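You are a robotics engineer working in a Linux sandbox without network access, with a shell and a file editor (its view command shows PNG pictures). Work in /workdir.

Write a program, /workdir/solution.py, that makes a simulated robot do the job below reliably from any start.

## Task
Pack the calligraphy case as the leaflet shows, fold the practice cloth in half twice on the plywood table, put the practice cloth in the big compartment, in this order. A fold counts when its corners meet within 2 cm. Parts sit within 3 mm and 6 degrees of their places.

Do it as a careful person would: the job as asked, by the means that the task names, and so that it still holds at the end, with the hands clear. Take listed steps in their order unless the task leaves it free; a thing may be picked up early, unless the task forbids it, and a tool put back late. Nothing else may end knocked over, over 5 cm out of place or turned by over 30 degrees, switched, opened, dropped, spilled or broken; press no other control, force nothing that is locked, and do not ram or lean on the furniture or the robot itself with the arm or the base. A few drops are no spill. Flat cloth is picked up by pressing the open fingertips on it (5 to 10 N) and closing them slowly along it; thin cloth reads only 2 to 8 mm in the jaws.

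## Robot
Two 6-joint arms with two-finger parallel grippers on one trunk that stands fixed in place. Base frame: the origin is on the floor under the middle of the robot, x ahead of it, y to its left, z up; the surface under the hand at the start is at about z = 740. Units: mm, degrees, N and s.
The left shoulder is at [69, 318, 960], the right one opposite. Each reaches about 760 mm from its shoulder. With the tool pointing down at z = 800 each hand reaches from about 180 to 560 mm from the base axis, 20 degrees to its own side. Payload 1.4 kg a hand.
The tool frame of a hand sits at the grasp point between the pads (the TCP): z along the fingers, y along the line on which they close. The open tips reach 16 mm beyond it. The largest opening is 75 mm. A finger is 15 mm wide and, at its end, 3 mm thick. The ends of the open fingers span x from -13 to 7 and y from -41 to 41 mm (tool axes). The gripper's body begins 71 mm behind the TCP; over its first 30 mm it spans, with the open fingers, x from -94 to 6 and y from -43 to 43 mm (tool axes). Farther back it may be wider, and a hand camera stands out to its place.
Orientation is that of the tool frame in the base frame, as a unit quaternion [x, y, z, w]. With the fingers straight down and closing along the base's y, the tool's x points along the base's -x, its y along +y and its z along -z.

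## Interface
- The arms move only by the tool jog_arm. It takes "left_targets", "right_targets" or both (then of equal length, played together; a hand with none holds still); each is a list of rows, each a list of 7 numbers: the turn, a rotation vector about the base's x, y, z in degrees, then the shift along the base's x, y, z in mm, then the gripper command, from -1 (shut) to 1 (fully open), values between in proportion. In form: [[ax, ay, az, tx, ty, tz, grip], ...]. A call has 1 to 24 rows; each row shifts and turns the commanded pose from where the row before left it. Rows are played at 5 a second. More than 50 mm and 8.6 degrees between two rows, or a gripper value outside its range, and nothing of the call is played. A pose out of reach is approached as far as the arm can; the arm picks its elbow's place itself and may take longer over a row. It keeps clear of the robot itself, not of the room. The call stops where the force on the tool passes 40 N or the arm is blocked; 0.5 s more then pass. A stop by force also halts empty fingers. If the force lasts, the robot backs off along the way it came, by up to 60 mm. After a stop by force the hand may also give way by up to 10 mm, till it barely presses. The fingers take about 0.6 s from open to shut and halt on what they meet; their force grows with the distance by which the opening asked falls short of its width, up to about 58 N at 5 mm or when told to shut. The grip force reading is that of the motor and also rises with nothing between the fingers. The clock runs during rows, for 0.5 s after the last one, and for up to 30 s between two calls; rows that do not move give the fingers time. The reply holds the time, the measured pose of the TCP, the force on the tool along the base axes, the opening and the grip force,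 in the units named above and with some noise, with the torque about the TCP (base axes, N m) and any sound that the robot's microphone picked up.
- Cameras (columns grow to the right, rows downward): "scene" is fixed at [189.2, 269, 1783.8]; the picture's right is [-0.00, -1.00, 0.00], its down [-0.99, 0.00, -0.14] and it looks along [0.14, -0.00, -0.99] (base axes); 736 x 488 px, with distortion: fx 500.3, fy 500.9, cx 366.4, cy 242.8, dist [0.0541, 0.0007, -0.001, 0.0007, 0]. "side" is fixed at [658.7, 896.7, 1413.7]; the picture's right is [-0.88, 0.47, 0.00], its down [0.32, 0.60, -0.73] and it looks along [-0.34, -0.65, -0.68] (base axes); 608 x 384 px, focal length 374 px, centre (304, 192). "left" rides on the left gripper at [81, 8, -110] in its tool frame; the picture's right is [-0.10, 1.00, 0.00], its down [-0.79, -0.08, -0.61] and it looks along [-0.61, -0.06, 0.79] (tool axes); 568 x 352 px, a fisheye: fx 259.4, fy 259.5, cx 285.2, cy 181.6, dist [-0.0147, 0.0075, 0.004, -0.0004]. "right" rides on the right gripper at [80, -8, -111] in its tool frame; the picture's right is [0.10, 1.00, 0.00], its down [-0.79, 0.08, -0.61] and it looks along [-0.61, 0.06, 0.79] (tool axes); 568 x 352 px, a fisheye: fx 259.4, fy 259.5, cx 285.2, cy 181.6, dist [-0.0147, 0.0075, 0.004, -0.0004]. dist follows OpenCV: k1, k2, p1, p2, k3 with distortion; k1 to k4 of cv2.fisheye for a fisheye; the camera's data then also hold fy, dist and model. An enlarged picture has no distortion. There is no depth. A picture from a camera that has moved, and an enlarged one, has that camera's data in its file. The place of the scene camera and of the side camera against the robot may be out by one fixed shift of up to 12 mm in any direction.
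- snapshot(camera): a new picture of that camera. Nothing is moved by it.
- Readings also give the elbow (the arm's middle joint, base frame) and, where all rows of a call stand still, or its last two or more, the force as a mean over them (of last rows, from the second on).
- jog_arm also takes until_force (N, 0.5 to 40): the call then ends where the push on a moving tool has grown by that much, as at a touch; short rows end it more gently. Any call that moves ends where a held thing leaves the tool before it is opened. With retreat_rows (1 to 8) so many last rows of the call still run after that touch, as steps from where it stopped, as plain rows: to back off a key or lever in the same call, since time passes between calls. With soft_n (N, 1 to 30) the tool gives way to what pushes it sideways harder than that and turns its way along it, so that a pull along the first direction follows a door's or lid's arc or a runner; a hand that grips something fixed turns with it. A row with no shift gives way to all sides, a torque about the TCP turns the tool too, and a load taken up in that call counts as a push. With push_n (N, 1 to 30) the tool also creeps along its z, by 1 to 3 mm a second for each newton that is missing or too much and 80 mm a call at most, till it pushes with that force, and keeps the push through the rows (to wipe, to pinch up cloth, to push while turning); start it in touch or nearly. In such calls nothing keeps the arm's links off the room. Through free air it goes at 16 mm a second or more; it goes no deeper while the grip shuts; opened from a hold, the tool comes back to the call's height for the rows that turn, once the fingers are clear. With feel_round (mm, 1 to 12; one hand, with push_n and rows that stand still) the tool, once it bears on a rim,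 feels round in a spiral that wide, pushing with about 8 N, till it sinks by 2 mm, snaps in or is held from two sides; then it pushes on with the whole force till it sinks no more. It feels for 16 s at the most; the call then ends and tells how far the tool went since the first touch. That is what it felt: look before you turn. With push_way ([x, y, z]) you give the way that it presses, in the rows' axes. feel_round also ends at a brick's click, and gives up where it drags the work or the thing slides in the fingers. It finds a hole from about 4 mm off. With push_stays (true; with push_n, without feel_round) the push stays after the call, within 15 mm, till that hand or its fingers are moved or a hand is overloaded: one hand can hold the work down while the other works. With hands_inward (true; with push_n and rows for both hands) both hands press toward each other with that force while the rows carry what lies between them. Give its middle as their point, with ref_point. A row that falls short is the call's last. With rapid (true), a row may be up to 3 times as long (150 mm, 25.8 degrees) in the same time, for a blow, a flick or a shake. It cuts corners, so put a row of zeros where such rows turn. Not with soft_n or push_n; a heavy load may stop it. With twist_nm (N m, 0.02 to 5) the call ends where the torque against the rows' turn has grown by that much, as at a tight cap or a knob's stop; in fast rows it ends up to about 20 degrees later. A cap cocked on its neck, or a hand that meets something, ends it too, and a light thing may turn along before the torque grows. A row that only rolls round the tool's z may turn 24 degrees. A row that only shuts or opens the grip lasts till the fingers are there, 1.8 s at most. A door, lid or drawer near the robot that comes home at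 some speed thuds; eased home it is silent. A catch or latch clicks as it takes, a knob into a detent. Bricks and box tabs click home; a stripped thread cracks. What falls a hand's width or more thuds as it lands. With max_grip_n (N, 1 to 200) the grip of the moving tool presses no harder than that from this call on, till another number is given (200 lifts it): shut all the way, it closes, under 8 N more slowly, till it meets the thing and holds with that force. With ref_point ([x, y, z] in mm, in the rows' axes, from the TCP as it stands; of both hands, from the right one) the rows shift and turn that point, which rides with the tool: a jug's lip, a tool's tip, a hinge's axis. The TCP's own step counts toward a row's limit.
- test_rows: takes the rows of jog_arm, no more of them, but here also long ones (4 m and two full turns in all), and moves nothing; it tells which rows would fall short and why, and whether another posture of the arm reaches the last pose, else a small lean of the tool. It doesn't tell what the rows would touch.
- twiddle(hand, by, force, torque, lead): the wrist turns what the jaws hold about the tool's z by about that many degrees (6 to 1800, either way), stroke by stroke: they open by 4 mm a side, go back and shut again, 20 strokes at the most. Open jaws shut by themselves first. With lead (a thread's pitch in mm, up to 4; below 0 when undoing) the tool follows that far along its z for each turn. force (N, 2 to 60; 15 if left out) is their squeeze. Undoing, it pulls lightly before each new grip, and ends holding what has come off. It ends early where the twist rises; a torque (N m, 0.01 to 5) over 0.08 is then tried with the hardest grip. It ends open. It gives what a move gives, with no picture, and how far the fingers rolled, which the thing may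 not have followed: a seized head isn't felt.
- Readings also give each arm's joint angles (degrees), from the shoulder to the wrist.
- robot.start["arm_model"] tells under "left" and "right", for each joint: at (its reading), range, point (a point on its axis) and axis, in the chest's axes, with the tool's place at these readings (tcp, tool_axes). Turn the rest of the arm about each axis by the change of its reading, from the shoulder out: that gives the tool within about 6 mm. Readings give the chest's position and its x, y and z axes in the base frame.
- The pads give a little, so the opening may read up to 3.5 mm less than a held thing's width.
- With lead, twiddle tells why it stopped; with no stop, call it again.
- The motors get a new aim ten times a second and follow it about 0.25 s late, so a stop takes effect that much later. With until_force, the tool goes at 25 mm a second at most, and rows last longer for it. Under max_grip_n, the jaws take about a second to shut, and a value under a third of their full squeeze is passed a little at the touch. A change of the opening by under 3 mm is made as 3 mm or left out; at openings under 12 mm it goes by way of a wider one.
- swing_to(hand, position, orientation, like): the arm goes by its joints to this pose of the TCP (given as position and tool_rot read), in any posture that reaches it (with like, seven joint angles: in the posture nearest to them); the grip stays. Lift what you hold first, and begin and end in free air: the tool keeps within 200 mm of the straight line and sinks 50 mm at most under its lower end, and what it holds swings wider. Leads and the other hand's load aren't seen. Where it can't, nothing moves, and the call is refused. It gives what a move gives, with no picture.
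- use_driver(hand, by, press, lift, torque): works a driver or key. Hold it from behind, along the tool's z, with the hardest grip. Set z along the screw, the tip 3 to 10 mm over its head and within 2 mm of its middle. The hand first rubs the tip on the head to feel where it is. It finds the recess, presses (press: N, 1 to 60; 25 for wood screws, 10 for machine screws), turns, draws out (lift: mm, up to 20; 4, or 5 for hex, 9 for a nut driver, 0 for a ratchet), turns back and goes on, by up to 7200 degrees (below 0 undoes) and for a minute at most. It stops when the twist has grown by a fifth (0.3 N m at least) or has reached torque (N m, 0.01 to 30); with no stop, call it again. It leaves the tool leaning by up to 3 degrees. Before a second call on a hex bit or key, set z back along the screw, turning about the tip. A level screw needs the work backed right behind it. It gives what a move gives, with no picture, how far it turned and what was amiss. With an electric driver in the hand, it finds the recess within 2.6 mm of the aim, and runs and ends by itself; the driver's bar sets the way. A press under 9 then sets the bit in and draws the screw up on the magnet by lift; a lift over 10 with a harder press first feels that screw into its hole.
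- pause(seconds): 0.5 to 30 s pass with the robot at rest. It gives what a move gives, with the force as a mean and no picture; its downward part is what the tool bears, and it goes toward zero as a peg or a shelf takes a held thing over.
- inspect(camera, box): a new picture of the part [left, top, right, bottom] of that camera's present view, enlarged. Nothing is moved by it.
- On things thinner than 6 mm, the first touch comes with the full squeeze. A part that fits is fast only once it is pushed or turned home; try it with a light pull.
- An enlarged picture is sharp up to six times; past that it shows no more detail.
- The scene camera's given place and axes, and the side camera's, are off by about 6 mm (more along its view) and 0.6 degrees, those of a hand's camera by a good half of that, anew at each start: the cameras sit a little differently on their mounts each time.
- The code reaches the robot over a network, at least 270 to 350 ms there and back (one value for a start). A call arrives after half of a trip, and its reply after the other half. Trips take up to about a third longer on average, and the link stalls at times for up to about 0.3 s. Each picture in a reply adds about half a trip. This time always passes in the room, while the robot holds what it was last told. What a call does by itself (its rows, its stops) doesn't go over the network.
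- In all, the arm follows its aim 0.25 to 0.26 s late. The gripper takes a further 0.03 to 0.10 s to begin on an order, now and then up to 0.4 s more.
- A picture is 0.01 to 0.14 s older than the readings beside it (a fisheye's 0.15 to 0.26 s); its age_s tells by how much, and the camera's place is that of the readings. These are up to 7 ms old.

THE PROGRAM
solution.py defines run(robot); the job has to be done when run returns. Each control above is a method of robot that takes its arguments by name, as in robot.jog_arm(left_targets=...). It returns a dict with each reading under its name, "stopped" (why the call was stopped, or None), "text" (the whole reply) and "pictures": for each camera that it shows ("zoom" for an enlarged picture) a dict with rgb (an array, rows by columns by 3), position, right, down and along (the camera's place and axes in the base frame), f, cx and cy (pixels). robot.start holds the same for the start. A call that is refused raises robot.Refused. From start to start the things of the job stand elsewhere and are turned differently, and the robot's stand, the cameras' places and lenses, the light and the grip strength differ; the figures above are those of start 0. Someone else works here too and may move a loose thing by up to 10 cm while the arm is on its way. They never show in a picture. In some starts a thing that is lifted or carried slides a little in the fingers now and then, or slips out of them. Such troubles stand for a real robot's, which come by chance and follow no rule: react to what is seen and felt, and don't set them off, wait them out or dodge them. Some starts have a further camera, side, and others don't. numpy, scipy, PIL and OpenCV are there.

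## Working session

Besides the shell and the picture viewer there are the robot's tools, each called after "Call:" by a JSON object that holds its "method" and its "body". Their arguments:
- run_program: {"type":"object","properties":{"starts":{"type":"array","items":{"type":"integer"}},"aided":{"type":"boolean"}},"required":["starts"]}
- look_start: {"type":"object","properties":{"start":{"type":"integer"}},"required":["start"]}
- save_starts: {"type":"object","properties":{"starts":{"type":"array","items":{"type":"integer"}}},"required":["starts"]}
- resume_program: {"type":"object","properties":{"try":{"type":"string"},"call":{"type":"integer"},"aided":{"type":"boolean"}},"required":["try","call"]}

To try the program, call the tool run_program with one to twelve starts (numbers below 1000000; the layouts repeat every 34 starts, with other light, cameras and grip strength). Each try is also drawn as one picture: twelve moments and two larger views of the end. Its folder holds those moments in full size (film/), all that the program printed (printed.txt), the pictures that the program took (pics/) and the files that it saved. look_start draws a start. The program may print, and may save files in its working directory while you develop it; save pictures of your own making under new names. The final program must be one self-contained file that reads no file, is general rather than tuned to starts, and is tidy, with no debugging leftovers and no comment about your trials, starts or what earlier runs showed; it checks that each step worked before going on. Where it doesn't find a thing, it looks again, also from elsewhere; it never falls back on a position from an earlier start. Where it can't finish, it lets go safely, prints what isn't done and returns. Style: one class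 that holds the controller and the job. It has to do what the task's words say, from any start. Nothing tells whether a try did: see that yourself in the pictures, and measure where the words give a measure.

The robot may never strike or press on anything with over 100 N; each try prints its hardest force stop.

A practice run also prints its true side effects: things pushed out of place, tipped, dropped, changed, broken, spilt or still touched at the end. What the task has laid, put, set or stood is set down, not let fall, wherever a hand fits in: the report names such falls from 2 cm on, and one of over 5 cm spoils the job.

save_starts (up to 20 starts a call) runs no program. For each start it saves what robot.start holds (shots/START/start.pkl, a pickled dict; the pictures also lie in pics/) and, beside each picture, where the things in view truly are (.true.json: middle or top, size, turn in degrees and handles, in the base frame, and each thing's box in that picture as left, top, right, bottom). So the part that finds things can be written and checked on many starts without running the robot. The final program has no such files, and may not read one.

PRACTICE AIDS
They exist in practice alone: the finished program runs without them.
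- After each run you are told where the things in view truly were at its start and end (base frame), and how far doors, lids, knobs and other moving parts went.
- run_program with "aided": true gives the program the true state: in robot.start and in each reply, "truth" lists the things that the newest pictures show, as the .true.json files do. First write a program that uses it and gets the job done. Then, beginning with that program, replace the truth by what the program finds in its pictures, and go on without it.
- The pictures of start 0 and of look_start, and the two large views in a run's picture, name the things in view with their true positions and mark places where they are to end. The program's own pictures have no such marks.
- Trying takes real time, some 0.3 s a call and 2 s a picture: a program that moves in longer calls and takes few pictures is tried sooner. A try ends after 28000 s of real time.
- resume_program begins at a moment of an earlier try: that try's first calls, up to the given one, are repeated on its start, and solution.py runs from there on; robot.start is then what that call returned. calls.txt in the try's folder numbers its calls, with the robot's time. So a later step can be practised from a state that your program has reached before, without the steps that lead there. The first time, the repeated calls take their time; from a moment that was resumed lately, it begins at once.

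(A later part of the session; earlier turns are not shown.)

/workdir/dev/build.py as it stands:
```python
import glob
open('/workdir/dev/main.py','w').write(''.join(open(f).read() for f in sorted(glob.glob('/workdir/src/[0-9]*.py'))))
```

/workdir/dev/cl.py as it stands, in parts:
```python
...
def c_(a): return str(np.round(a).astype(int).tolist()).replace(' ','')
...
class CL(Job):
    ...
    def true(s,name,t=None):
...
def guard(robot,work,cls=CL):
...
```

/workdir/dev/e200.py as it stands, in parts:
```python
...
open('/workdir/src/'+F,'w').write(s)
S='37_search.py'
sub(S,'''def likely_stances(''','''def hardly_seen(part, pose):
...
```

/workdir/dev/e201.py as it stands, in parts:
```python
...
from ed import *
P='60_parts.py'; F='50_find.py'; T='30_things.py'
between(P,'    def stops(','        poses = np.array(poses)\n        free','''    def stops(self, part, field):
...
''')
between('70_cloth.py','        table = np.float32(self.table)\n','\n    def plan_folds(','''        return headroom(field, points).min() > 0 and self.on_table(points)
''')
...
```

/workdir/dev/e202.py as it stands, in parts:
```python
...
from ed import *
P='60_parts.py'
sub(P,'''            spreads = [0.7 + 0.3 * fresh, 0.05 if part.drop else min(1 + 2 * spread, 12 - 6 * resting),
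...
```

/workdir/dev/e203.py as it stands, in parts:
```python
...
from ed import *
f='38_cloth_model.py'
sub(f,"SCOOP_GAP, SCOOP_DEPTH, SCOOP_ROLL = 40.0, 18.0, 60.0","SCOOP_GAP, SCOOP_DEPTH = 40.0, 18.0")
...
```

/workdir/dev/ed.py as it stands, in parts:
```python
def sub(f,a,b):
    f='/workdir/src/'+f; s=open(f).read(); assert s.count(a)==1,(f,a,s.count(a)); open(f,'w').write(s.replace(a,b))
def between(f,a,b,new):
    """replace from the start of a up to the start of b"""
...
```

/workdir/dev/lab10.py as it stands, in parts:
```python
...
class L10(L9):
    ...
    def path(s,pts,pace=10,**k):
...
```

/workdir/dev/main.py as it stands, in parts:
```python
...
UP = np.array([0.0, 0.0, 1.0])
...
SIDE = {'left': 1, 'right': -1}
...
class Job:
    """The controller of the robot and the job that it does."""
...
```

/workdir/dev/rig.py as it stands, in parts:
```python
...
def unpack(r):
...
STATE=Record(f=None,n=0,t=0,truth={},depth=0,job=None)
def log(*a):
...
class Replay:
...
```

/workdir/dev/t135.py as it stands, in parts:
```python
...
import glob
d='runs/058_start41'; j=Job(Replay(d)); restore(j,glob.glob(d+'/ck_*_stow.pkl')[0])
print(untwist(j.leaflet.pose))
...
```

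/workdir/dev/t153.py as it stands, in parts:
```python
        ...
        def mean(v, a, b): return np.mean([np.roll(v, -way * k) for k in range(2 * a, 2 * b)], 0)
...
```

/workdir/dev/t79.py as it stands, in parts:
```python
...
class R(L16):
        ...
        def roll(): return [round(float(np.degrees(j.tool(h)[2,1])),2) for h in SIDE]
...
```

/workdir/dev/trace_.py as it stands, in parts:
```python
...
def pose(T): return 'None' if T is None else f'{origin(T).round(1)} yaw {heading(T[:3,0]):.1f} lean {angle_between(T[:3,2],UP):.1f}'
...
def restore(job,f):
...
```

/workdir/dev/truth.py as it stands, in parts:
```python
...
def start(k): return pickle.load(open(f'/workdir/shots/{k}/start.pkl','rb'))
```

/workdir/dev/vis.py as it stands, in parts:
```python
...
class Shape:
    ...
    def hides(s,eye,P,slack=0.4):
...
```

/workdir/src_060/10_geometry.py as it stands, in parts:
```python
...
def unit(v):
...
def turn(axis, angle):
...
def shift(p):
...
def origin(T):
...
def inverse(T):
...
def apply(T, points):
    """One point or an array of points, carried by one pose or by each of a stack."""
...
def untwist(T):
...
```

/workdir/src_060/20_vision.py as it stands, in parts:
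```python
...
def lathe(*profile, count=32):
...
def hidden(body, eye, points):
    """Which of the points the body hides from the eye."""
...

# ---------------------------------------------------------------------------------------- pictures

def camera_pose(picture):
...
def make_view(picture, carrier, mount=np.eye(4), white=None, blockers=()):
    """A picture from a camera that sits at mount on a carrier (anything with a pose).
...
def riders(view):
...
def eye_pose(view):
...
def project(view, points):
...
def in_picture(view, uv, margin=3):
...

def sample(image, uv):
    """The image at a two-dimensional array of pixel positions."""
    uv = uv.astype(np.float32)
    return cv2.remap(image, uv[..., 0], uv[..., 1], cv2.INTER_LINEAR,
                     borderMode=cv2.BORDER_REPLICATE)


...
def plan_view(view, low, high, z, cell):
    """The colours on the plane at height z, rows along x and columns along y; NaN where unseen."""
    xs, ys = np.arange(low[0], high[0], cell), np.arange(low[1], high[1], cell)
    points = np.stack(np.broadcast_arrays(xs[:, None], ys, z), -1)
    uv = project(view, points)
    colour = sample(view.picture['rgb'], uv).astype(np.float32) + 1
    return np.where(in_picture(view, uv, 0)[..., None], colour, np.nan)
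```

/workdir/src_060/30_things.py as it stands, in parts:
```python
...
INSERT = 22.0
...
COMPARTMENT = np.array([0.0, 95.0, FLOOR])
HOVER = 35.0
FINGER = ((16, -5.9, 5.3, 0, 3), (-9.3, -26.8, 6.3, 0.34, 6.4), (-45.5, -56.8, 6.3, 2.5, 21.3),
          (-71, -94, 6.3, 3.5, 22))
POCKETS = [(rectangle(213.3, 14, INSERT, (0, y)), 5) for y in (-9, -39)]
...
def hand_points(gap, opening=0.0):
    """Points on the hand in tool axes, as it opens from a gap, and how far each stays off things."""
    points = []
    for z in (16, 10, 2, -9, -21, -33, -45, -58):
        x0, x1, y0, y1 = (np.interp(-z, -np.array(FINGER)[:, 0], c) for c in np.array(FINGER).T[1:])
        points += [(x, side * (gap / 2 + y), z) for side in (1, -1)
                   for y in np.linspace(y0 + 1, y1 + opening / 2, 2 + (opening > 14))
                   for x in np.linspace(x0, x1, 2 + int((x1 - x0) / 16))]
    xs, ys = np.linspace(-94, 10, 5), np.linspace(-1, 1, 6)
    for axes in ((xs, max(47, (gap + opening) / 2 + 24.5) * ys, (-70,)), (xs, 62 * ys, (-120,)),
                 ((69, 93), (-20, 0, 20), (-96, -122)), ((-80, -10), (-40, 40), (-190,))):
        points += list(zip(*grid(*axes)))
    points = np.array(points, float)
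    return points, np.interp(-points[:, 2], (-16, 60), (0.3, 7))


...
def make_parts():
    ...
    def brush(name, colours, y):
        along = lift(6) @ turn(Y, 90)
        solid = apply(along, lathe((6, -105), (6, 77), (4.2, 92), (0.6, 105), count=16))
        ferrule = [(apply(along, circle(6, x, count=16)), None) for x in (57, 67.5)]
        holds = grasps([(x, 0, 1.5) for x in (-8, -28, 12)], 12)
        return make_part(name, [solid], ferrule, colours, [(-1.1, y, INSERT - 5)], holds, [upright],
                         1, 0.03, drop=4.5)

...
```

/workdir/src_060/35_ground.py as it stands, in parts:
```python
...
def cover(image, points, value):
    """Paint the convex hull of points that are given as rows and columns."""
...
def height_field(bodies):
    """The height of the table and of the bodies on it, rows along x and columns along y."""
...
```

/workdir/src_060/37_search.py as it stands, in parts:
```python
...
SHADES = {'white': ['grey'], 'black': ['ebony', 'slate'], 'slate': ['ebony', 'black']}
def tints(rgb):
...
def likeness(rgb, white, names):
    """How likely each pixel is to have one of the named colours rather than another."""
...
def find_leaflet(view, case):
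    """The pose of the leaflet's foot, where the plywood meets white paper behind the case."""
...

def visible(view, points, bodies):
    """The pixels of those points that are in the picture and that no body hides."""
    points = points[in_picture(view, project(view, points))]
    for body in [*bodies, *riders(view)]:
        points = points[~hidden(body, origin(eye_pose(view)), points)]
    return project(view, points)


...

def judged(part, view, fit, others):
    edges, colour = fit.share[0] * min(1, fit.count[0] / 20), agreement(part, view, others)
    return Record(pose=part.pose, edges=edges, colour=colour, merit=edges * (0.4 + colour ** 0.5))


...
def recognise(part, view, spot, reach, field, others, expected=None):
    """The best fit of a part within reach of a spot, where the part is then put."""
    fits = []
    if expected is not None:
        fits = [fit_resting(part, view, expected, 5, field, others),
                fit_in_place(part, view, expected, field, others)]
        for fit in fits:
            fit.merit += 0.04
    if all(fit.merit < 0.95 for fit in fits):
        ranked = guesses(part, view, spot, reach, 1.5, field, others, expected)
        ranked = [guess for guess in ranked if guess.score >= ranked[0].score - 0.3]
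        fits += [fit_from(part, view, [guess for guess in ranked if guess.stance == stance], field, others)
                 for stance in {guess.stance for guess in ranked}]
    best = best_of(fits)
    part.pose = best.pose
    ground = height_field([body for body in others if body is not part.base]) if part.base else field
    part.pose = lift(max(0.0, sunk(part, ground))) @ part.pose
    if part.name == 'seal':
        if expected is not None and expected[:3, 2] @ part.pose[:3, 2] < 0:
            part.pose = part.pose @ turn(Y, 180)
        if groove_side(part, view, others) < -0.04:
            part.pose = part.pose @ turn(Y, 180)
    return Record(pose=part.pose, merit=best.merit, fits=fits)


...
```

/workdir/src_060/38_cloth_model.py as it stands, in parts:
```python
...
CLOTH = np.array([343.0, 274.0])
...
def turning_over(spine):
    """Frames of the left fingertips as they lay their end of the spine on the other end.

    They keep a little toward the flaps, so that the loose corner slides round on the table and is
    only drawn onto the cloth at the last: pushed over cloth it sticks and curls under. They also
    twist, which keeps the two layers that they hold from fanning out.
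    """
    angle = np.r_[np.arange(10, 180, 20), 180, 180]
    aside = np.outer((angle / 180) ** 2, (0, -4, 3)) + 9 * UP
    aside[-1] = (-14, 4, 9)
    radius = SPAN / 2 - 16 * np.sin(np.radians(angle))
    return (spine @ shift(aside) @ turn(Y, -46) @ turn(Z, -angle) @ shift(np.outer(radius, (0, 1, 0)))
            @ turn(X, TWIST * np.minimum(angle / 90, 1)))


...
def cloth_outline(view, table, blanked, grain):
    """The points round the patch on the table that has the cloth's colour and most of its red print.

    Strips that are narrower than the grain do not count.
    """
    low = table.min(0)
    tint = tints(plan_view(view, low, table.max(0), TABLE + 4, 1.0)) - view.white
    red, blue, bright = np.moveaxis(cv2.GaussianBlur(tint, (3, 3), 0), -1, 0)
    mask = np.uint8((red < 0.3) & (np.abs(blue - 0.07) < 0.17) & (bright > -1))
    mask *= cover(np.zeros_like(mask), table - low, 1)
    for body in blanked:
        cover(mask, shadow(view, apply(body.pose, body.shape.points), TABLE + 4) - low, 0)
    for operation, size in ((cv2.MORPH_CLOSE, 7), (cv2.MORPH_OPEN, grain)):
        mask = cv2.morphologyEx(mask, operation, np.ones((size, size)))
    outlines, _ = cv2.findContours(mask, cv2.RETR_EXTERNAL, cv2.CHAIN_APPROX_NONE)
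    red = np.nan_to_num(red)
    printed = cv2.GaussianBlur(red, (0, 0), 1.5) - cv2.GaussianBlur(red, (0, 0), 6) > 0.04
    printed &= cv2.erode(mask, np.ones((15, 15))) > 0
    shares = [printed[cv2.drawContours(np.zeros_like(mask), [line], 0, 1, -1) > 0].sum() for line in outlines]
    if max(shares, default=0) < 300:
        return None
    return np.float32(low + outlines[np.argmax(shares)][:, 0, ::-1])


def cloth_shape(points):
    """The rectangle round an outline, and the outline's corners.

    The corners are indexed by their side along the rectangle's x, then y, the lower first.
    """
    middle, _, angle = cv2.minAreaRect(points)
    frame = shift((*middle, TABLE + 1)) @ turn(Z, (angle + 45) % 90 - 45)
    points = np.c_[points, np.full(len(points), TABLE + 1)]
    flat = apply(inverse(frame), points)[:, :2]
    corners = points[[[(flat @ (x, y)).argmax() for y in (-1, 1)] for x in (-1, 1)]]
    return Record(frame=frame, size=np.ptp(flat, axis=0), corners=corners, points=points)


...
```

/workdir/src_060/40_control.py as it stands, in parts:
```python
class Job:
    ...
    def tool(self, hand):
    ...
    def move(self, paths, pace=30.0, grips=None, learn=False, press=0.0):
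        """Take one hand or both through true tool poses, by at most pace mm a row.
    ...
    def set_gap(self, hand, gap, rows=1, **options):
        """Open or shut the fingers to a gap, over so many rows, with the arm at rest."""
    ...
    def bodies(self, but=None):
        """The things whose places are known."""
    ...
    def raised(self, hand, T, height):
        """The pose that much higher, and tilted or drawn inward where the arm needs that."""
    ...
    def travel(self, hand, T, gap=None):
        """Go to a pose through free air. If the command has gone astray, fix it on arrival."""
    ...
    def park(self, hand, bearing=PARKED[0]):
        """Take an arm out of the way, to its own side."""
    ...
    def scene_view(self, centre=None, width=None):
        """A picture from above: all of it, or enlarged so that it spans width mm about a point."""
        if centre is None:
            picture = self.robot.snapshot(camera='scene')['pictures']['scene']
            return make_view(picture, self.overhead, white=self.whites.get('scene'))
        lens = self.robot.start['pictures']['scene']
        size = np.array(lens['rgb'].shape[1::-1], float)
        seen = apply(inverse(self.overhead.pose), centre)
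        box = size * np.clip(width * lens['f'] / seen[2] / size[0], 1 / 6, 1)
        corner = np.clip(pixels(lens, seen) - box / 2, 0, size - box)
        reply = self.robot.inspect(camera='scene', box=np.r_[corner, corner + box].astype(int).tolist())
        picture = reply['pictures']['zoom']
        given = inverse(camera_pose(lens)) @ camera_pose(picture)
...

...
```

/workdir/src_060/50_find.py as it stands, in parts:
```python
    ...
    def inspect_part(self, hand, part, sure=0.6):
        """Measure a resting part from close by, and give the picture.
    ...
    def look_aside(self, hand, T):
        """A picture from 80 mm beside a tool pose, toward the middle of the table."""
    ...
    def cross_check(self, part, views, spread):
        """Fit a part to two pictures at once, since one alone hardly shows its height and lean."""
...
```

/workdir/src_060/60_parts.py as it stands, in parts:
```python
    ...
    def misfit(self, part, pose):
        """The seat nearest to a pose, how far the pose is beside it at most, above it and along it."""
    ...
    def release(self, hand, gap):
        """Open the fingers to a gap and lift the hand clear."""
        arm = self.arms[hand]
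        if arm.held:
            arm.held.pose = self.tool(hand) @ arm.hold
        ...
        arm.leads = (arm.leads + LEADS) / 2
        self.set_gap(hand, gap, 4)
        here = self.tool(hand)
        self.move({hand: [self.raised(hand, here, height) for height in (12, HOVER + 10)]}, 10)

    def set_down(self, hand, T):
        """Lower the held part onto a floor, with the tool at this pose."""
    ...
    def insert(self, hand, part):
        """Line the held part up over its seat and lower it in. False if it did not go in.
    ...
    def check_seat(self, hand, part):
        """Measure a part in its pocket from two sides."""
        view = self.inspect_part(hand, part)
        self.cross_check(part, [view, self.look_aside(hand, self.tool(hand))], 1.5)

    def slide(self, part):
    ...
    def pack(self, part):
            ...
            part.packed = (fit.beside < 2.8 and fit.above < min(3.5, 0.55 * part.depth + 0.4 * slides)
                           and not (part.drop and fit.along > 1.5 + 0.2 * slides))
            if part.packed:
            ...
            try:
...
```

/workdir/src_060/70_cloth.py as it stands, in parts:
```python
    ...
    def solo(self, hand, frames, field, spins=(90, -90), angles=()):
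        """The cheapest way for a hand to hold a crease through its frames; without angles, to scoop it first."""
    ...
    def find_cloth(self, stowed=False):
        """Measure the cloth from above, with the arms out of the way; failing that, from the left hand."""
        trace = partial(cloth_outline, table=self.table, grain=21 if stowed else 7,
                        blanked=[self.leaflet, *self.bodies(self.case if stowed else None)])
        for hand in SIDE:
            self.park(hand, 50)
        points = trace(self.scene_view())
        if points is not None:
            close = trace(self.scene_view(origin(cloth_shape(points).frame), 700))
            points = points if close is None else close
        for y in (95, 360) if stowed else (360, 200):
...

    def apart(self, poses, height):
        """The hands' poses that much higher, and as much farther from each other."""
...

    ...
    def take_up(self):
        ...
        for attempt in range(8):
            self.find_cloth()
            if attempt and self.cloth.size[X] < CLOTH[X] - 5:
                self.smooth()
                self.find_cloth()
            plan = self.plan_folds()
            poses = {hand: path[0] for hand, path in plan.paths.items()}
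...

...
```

```bash
cd /workdir; cat > /tmp/e1.py <<'E'
import sys; sys.path.insert(0,'/workdir/dev'); sys.path.insert(0,'/workdir')
from ed import *
sub('30_things.py',"lathe((6, -105), (6, 77), (4.2, 92), (0.6, 105), count=16)","lathe((6, -105), (6, 75), (4.2, 90), (0.6, 103.5), count=16)")
sub('30_things.py',"for x in (57, 67.5)]","for x in (TUFT - 10.5, TUFT)]")
sub('30_things.py',"[(-1.1, y, INSERT - 5)]","[(0.4, y, INSERT - 5)]")
sub('30_things.py',"HOVER = 35.0\n","HOVER = 35.0\nTUFT = 65.4\n")
sub('30_things.py',"""    xs, ys = np.linspace(-94, 10, 5), np.linspace(-1, 1, 6)
""","""    points += [(-94, side * (gap / 2 + y), -54) for side in (1, -1) for y in (4, 24 + opening / 2)]
    xs, ys = np.linspace(-94, 10, 5), np.linspace(-1, 1, 6)
""")
sub('37_search.py','''def visible(view, points, bodies):
    """The pixels of those points that are in the picture and that no body hides."""
    points = points[in_picture(view, project(view, points))]
    for body in [*bodies, *riders(view)]:
        points = points[~hidden(body, origin(eye_pose(view)), points)]
    return project(view, points)
''','''def visible(view, points, bodies):
    """The pixels of those points that are in the picture and that no body hides."""
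    return project(view, points[in_sight(view, points, bodies)])
''')
sub('20_vision.py','''def sample(image, uv):''','''def in_sight(view, points, bodies=()):
    """Which of the points are in the picture, hidden neither by the bodies nor by the camera's hand."""
    seen = in_picture(view, project(view, points))
    for body in [*bodies, *riders(view)]:
        seen[seen] = ~hidden(body, origin(eye_pose(view)), points[seen])
    return seen


def sample(image, uv):''')
sub('38_cloth_model.py','''    uv = project(view, points)
    seen = in_picture(view, uv)
    for body in riders(view):
        seen &= ~hidden(body, origin(eye_pose(view)), points.reshape(-1, 3)).reshape(seen.shape)
    return np.where(seen[..., None], tints(sample(view.picture['rgb'], uv)) - view.white, np.nan)
''','''    tint = tints(sample(view.picture['rgb'], project(view, points))) - view.white
    return np.where(in_sight(view, points)[..., None], tint, np.nan)
''')
sub('37_search.py','''def judged(part''','''def by_tuft(part, pose, view, others):
    """A brush's pose slid along itself, or turned round, to where its tuft begins; None if unseen.

    Its outline hardly tells this: its sides match anywhere along it.
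    """
    xs, axis = np.arange(-150, 150.1, 0.5), pose[:3, X]
    points = origin(pose) + np.outer(xs, axis)
    points += 6 * unit(np.cross(axis, np.cross(origin(eye_pose(view)) - points, axis)))
    rgb, seen = sample(view.picture['rgb'], project(view, points)[None])[0], in_sight(view, points, others)
    shaft, tuft, ferrule = (seen * likeness(rgb, view.white, [colour, *SHADES.get(colour, ())])
                            for colour in (*part.colours, 'black'))
    bright, best = tints(rgb)[:, 2], (0.1, None)
    for way in (1, -1):
        def ahead(values, start, end):
            return np.mean([np.roll(values, -way * k) for k in range(2 * start, 2 * end)], 0)

        score = ahead(shaft, -40, -12) * ahead(ferrule, -9, -1) * ahead(tuft, 1, 16)
        rise = (ahead(bright, 0, 4) - ahead(bright, -4, 0)) * (score > 0.6 * score.max())
        if score.max() > best[0]:
            along = xs[rise.argmax()] - way * (TUFT + 0.25)
            best = score.max(), pose @ shift((along, 0, 0)) @ turn(Z, 90 - 90 * way)
    return best[1]


def judged(part''')
sub('37_search.py',"            fit.merit += 0.04\n","            fit.merit += 0.1 if part.drop else 0.04\n")
sub('37_search.py','''    part.pose = best.pose
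    ground =''','''    tufted = by_tuft(part, best.pose, view, others) if part.drop and best.edges < 0.9 else None
    part.pose = best.pose if tufted is None else tufted
    ground =''')
sub('60_parts.py','''        """Measure a part in its pocket from two sides."""
        view = self.inspect_part(hand, part)
        self.cross_check(part, [view, self.look_aside(hand, self.tool(hand))], 1.5)
''','''        """Measure a part in its pocket from two sides. A brush's tuft tells how it lies in line with it."""
        seat = self.misfit(part, part.pose).seat
        views = [self.inspect_part(hand, part), self.look_aside(hand, self.tool(hand))]
        self.cross_check(part, views, 1.5)
        if part.drop:
            poses = [by_tuft(part, seat, view, self.bodies(part)) for view in views if view.placed]
            poses = [pose for pose in poses if pose is not None]
            in_line = part.pose is not None and np.abs(
                apply(inverse(seat) @ part.pose, part.shape.points)[:, Y]).max() < 9.5
            if len(poses) + in_line >= 2:
                part.pose = shift(origin(poses[-1] - poses[0]) / 2) @ poses[0]
''')
sub('60_parts.py',"fit.along > 1.5 + 0.2 * slides","fit.along > 1.8 + 0.15 * slides")
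sub('60_parts.py','''        """Open the fingers to a gap and lift the hand clear."""
        arm = self.arms[hand]
''','''        """Open the fingers to a gap and lift the hand clear. If they jam on something, they ease off."""
        arm, width = self.arms[hand], self.arms[hand].gap
''')
sub('60_parts.py','''        self.set_gap(hand, gap, 4)
        here = self.tool(hand)
''','''        self.set_gap(hand, gap, 4)
        if arm.gap < gap - 5 and not (self.set_gap(hand, gap, 2) and arm.gap > gap - 5):
            self.set_gap(hand, (width + 2 * arm.gap) / 3 - 1, 2)
        here = self.tool(hand)
''')
# cloth
sub('38_cloth_model.py',"(0, -4, 3)) + 9 * UP\n    aside[-1] = (-14, 4, 9)","(0, 0, 3)) + 9 * UP\n    aside[-1] = (-18, 8, 9)")
sub('38_cloth_model.py','''    """The points round the patch on the table that has the cloth's colour and most of its red print.

    Strips that are narrower than the grain do not count.
''','''    """The points round the patch on the table that has the cloth's colour and most of its red print.

    Strips that are narrower than the grain do not count, nor does what lies far beyond the print.
''')
between('38_cloth_model.py',"    outlines, _ = cv2.findContours(mask","def cloth_shape",'''    red = np.nan_to_num(red)
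    printed = cv2.GaussianBlur(red, (0, 0), 1.5) - cv2.GaussianBlur(red, (0, 0), 6) > 0.04
    printed &= cv2.erode(mask, np.ones((15, 15))) > 0
    _, patches = cv2.connectedComponents(mask)
    patch = patches == np.bincount(patches[printed], minlength=1).argmax()
    _, lines, sizes, _ = cv2.connectedComponentsWithStats(np.uint8(printed & patch))
    printed &= patch & (sizes[lines, cv2.CC_STAT_AREA] > 60)
    if printed.sum() < 200:
        return None
    middle, size, angle = cv2.minAreaRect(np.float32(np.argwhere(printed)))
    mask = patch * cover(np.zeros_like(mask), cv2.boxPoints((middle, np.add(size, 54), angle)), 1)
    outlines, _ = cv2.findContours(mask, cv2.RETR_EXTERNAL, cv2.CHAIN_APPROX_NONE)
    return np.float32(low + max(outlines, key=len)[:, 0, ::-1])


''')
sub('70_cloth.py','''        trace = partial(cloth_outline, table=self.table, grain=21 if stowed else 7,
                        blanked=[self.leaflet, *self.bodies(self.case if stowed else None)])
        for hand in SIDE:
            self.park(hand, 50)
        points = trace(self.scene_view())
''','''        trace = partial(cloth_outline, table=self.table, grain=21 if stowed else 7,
                        blanked=[self.leaflet, *self.bodies(self.case if stowed else None)])
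        self.park('left')
        self.park('right', 50)
        whole = self.scene_view()
        self.leaflet.pose = find_leaflet(whole, self.case)
        points = trace(whole)
''')
sub('70_cloth.py','''    def apart(self''','''    def free_cloth(self):
        """Where the leaflet's foot stands on the cloth, nudge it back just off the hem."""
        hem = np.linspace((1, -1), (1, 1), 60) * self.cloth.size / 2
        hem = apply(inverse(self.leaflet.pose) @ self.cloth.frame, np.c_[hem, np.zeros(60)])
        depth, place, _ = max(hem[np.abs(hem[:, Y]) < 212], key=tuple, default=np.zeros(3))
        if depth > 8:
            xs = (-20, 0, min(depth, 32) + 18)
            frames = self.leaflet.pose @ shift([(x, np.clip(place, -180, 180), 14) for x in xs])
            plans = {hand: self.solo(hand, frames, height_field(self.bodies()), angles=[(0, 0)]) for hand in SIDE}
            hand = min(plans, key=lambda hand: plans[hand].cost)
            if np.isfinite(plans[hand].cost):
                start, *push = plans[hand].path
                self.travel(hand, self.raised(hand, start, 50), 0)
                self.move({hand: [start, *push]}, 5, learn=True)
                self.move({hand: [start, self.raised(hand, start, 60)]}, 12)
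                self.find_cloth()

    def apart(self''')
sub('70_cloth.py','''            self.find_cloth()
            if attempt and self.cloth.size[X] < CLOTH[X] - 5:
''','''            self.find_cloth()
            if not attempt:
                self.free_cloth()
            elif self.cloth.size[X] < CLOTH[X] - 5:
''')
E
ls dev/ed.py ed.py 2>/dev/null; python /tmp/e1.py && python dev/build.py && cat > dev/t155.py <<'E'
"""cloth outline + leaflet on recorded scene pictures, old against new"""
import sys; sys.path.insert(0,'/workdir/dev')
from trace_ import *
import glob, main_060 as O
f_=lambda v:str(np.round(v).astype(int).tolist()).replace(' ','')
for d in sys.argv[1:]:
    g=glob.glob(d+'/ck_*_packed.pkl') or glob.glob(d+'/ck_*_stow.pkl')
    if not g: continue
    r=Replay(d); j=Job(r); restore(j,g[0]); n0=int(g[0].split('ck_')[1].split('_')[0]) if 'packed' in g[0] else 25; n=-1; out=[]; lens=r.start['pictures']['scene']; L0=j.leaflet.pose
    last=max(i for i,c in enumerate(r.c) if c[0]=='inspect')
    for i,(name,kw,rep) in enumerate(r.c):
        if isinstance(rep,str): continue
        n+=1
        if n<n0 or kw.get('camera')!='scene': continue
        rep=unpack(rep); stowed=i>=last-1 and bool(glob.glob(d+'/ck_*_stow.pkl'))
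        if name=='snapshot':
            v=make_view(rep['pictures']['scene'],j.overhead,white=j.whites['scene']); L=find_leaflet(v,j.case); u=untwist(inverse(L0)@L); s='L'+f_(u[2:5])
        else:
            p=rep['pictures']['zoom']; v=make_view(p,j.overhead,inverse(camera_pose(lens))@camera_pose(p),j.whites['scene']); s='Z'
        a=dict(table=j.table,grain=21 if stowed else 7,blanked=[j.leaflet,*j.bodies(j.case if stowed else None)])
        o,w=O.cloth_outline(v,**a),cloth_outline(v,**a); o,w=[None if x is None else cloth_shape(x) for x in (o,w)]
        if o is None or w is None: s+=f'({o is not None},{w is not None})'
        elif np.abs(o.size-w.size).max()>2: s+=f_(o.size)+'>'+f_(w.size)
        out.append(s)
        if len(out)==2 and w is not None:
            hem=np.linspace((1,-1),(1,1),60)*w.size/2; hem=apply(inverse(L)@w.frame,np.c_[hem,np.zeros(60)]); out.append('depth'+f_(max(hem[np.abs(hem[:,1])<212],key=tuple,default=np.zeros(3))[:2]))
    print(d[-12:],' '.join(out[:17]),flush=True)
E
(python dev/t155.py runs/060_start* > view/o1.txt 2>&1 & python dev/t155.py runs/058_start* > view/o2.txt 2>&1; wait); cat view/o1.txt view/o2.txt | cut -c1-330
```

```text
dev/ed.py
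060_start340 L[0,0,0] Z depth[-49,-168] L[2,0,-4] Z L[0,0,0] Z L[0,0,0] Z L[0,0,0] Z L[0,0,0] Z
060_start345 L[0,0,0] Z depth[-16,209] L[0,0,0] Z L[0,0,0] Z L[0,0,0] Z
060_start349 L[0,0,0] Z depth[-15,157] L[0,0,0] Z L[0,0,0] Z L[0,0,0] Z L[0,0,0] Z L[0,0,0] Z
060_start353 L[0,0,0] Z depth[-23,-93] L[0,0,0] Z L[0,0,0] Z L[0,0,0] Z
060_start355 L[0,0,0] Z depth[-41,-29] L[0,0,0] Z L[0,0,0] Z L[0,0,0] Z L[0,0,0] Z L[0,0,0] Z
060_start356 L[0,0,0] Z depth[-30,-127] L[0,0,0] Z L[0,0,0] Z L[0,0,0] Z
060_start358 L[0,0,0] Z depth[33,211] L[12,55,8][289,187]>[217,208] Z
060_start362 L[0,0,0][390,437]>[369,288] Z[389,470]>[370,288] depth[-41,-26] L[0,0,0][389,434]>[370,289] Z[389,468]>[371,289] L[0,0,0][390,433]>[369,289] Z[389,468]>[370,289] L[0,0,0][374,433]>[335,292] Z[374,476]>[337,289] L[0,0,0] Z L[0,0,0][372,435]>[358,286] Z[371,476]>[355,307] L[0,0,0][360,438]>[333,308] Z[355,483]>[333,30
060_start372 L[0,0,0] Z depth[-19,-103] L[-2,0,1] Z L[-2,0,1] Z L[-2,0,1] Z
060_start373 L[0,0,0] Z depth[41,210] L[0,0,0] Z L[0,0,0] Z L[0,-3,0] Z L[0,-3,0] Z L[2,-9,0] Z L[2,-9,0] Z L[4,-37,16] Z
058_start105 L[0,0,0] Z depth[-32,151] L[0,0,0] Z L[0,0,0] Z L[0,0,0] Z
058_start130 L[0,0,0] Z depth[-5,211] L[0,0,0] Z L[0,0,0] Z L[0,0,0] Z
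/058_start17 L[0,0,0] Z depth[-10,-74] L[0,3,0] Z L[0,3,0] Z L[0,3,0] Z
/058_start37 L[0,0,0] Z depth[-31,153] L[0,0,0] Z L[0,0,0] Z L[0,0,0] Z
/058_start41 L[0,0,0] Z depth[15,-22] L[0,-3,0] Z L[0,-3,0] Z
/058_start42 L[0,0,0] Z depth[-27,-146] L[0,0,0] Z L[0,0,0] Z L[0,0,0] Z
/058_start43 L[0,0,0] Z depth[-12,157] L[0,0,0] Z L[0,0,0] Z L[0,0,0] Z
/058_start51 L[0,0,0] Z depth[-11,-77] L[0,0,0] Z L[0,0,0] Z L[0,0,0] Z
/058_start61 L[0,0,0] Z depth[-31,-79] L[0,0,0] Z L[0,0,0] Z L[0,0,0] Z
/058_start77 L[0,0,0] Z depth[-13,155] L[0,0,0] Z L[0,0,0] Z L[0,0,0] Z
/058_start81 L[0,0,0] Z depth[-23,-93] L[0,0,0] Z L[0,0,0] Z L[0,0,0] Z
/058_start85 L[0,0,0] Z depth[-9,-75] L[0,0,0] Z L[0,0,0] Z L[0,0,0] Z
```

```bash
cd /workdir; cat solution.py; cat dev/t22.py | head -30; cat > dev/lab35.py <<'E'
from lab31 import *
class L35(Cloth,CL):
    tries=0
    def pinch(s,*a):
        s.tries+=1
        if s.tries>4: raise RuntimeError('pinch')
        return super().pinch(*a)
    def lf(s):
        t=s.true('calligraphy leaflet'); return c_(t['centre'])+str(t['yaw']) if t else '?'
    def free_cloth(s):
        a=s.lf(); n=STATE.n; super().free_cloth(); log('## free',STATE.n-n,a,s.lf())
    def fold(s): super().fold(); log('## leaflet',s.lf())
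def run(robot): guard(robot,work,L35)
E
cat > solution.py <<'E'
import sys; sys.path.insert(0,'/workdir/dev')
from lab35 import run
E
cat > dev/t156.py <<'E'
import sys; sys.path.insert(0,'/workdir/dev')
from trace_ import *
import glob
for d in ('runs/060_start358','runs/060_start373'):
    g=glob.glob(d+'/ck_*_packed.pkl')[0]; r=Replay(d); j=Job(r); restore(j,g); n=int(g.split('ck_')[1].split('_')[0])
    reps=[c for c in r.c if not isinstance(c[2],str)]; v=[c for c in reps[n:] if c[0]=='inspect'][0]; p=unpack(v[2])['pictures']['zoom']
    v=make_view(p,j.overhead,inverse(camera_pose(r.start['pictures']['scene']))@camera_pose(p),j.whites['scene'])
    j.cloth=cloth_shape(cloth_outline(v,j.table,[j.leaflet,*j.bodies()],7))
    j.travel=lambda h,T,g=None:print('travel',h,origin(T),T[:3,2],T[:3,1]); j.move=lambda p,*a,**k:print('move',{h:origin(np.array(x)).round().tolist() for h,x in p.items()},[np.array(x)[:,:3,2].round(2).tolist() for x in p.values()]); j.find_cloth=lambda:None
    j.free_cloth()
E
python dev/t156.py
```

```text
import sys; sys.path.insert(0,'/workdir/dev')
from full_ import *
from world import *
import re
class Fake:
    start=start(0)
def describe(j,p,plan):
    T=p.pose@plan.entry.pose; arm=j.arms[plan.hand]; arm.hold=inverse(plan.grasp.pose); place,final=j.destination(p,plan); U=place@plan.grasp.pose
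    return place,final,('' if plan.entry is plan.grasp else f'ASKEW({p.name} {untwist(inverse(plan.grasp.pose)@plan.entry.pose).round().astype(int).tolist()} span {plan.entry.span:.0f})')+f"{plan.hand[0]}{angle_between(T[:3,2],-UP):.0f}>{angle_between(U[:3,2],-UP):.0f}"+('' if final else 'B' if place[1,3]>j.board.pose[1,3]-130 else 'C')
for k in map(int,sys.argv[1:]):
    j=Job(Fake); j.allowed=lambda h,*T:True; W=world(truth(k)); j.case.pose,j.board.pose,j.rails.pose=W.case.pose,W.board.pose,W.board.pose
    pic=start(k)['pictures']['scene']; v=make_view(pic,Record(pose=camera_pose(pic))); v.white=white_point(v,j.case); j.leaflet.pose=find_leaflet(v,j.case); j.table=find_table(v,[j.case,j.board])
    for p,w in zip(j.parts,W.parts): p.pose=w.pose
    out=[]; t0=time.process_time()
    for p in j.parts:
        st=[]
        for _ in range(5):
            plan=j.plan(p)
            if plan is None:
                final=False
                try: h,w=j.plan_rake(p)
                except RuntimeError: st.append('NONE '+p.name); break
                st.append(f'RAKE({p.name} {h} {origin(w[-1]-w[0]).round()} tilt {angle_between(w[0][:3,2],-UP):.0f})'); p.pose=settled(p,shift(origin(w[-1]-w[0]))@squared(p.pose,UP),j.obstacles(p)); continue
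            place,final,txt=describe(j,p,plan); st.append(txt+f'[{plan.cost:.0f}]'); p.pose=place
            if final: break
        p.pose=j.seats(p)[0] if not final else lift(-p.drop)@p.pose; p.packed=True; out.append(' '.join(st))
    print(k,' | '.join(o for o in out if 'NONE' in o or 'RAKE' in o or 'ASKEW' in o or o.count('>')!=2 or max(map(int,re.findall(r'(?<![\[\d])\d+',o)))>30),flush=True)
travel left [490.42  89.72 819.94] [ 0.08  0.03 -1.  ] [0.95 0.31 0.09]
move {'left': [[490.0, 90.0, 770.0], [509.0, 97.0, 770.0], [554.0, 112.0, 770.0]]} [[[0.08, 0.03, -1.0], [0.11, -0.06, -0.99], [0.27, -0.0, -0.96]]]
move {'left': [[490.0, 90.0, 770.0], [490.0, 90.0, 830.0]]} [[[0.08, 0.03, -1.0], [0.08, 0.03, -1.0]]]
travel left [543.94 168.12 819.94] [ 0.08  0.03 -1.  ] [0.94 0.34 0.09]
move {'left': [[544.0, 168.0, 770.0], [562.0, 176.0, 770.0], [607.0, 192.0, 770.0]]} [[[0.08, 0.03, -1.0], [0.11, -0.05, -0.99], [0.27, 0.01, -0.96]]]
move {'left': [[544.0, 168.0, 770.0], [544.0, 168.0, 830.0]]} [[[0.08, 0.03, -1.0], [0.08, 0.03, -1.0]]]
```

```bash
cd /workdir/dev; cp main.py /tmp/main_061.py; nohup nice -n 15 python t22.py $(seq 0 33) > ../view/t22.txt 2>&1 &
echo started
```

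```text
started
```

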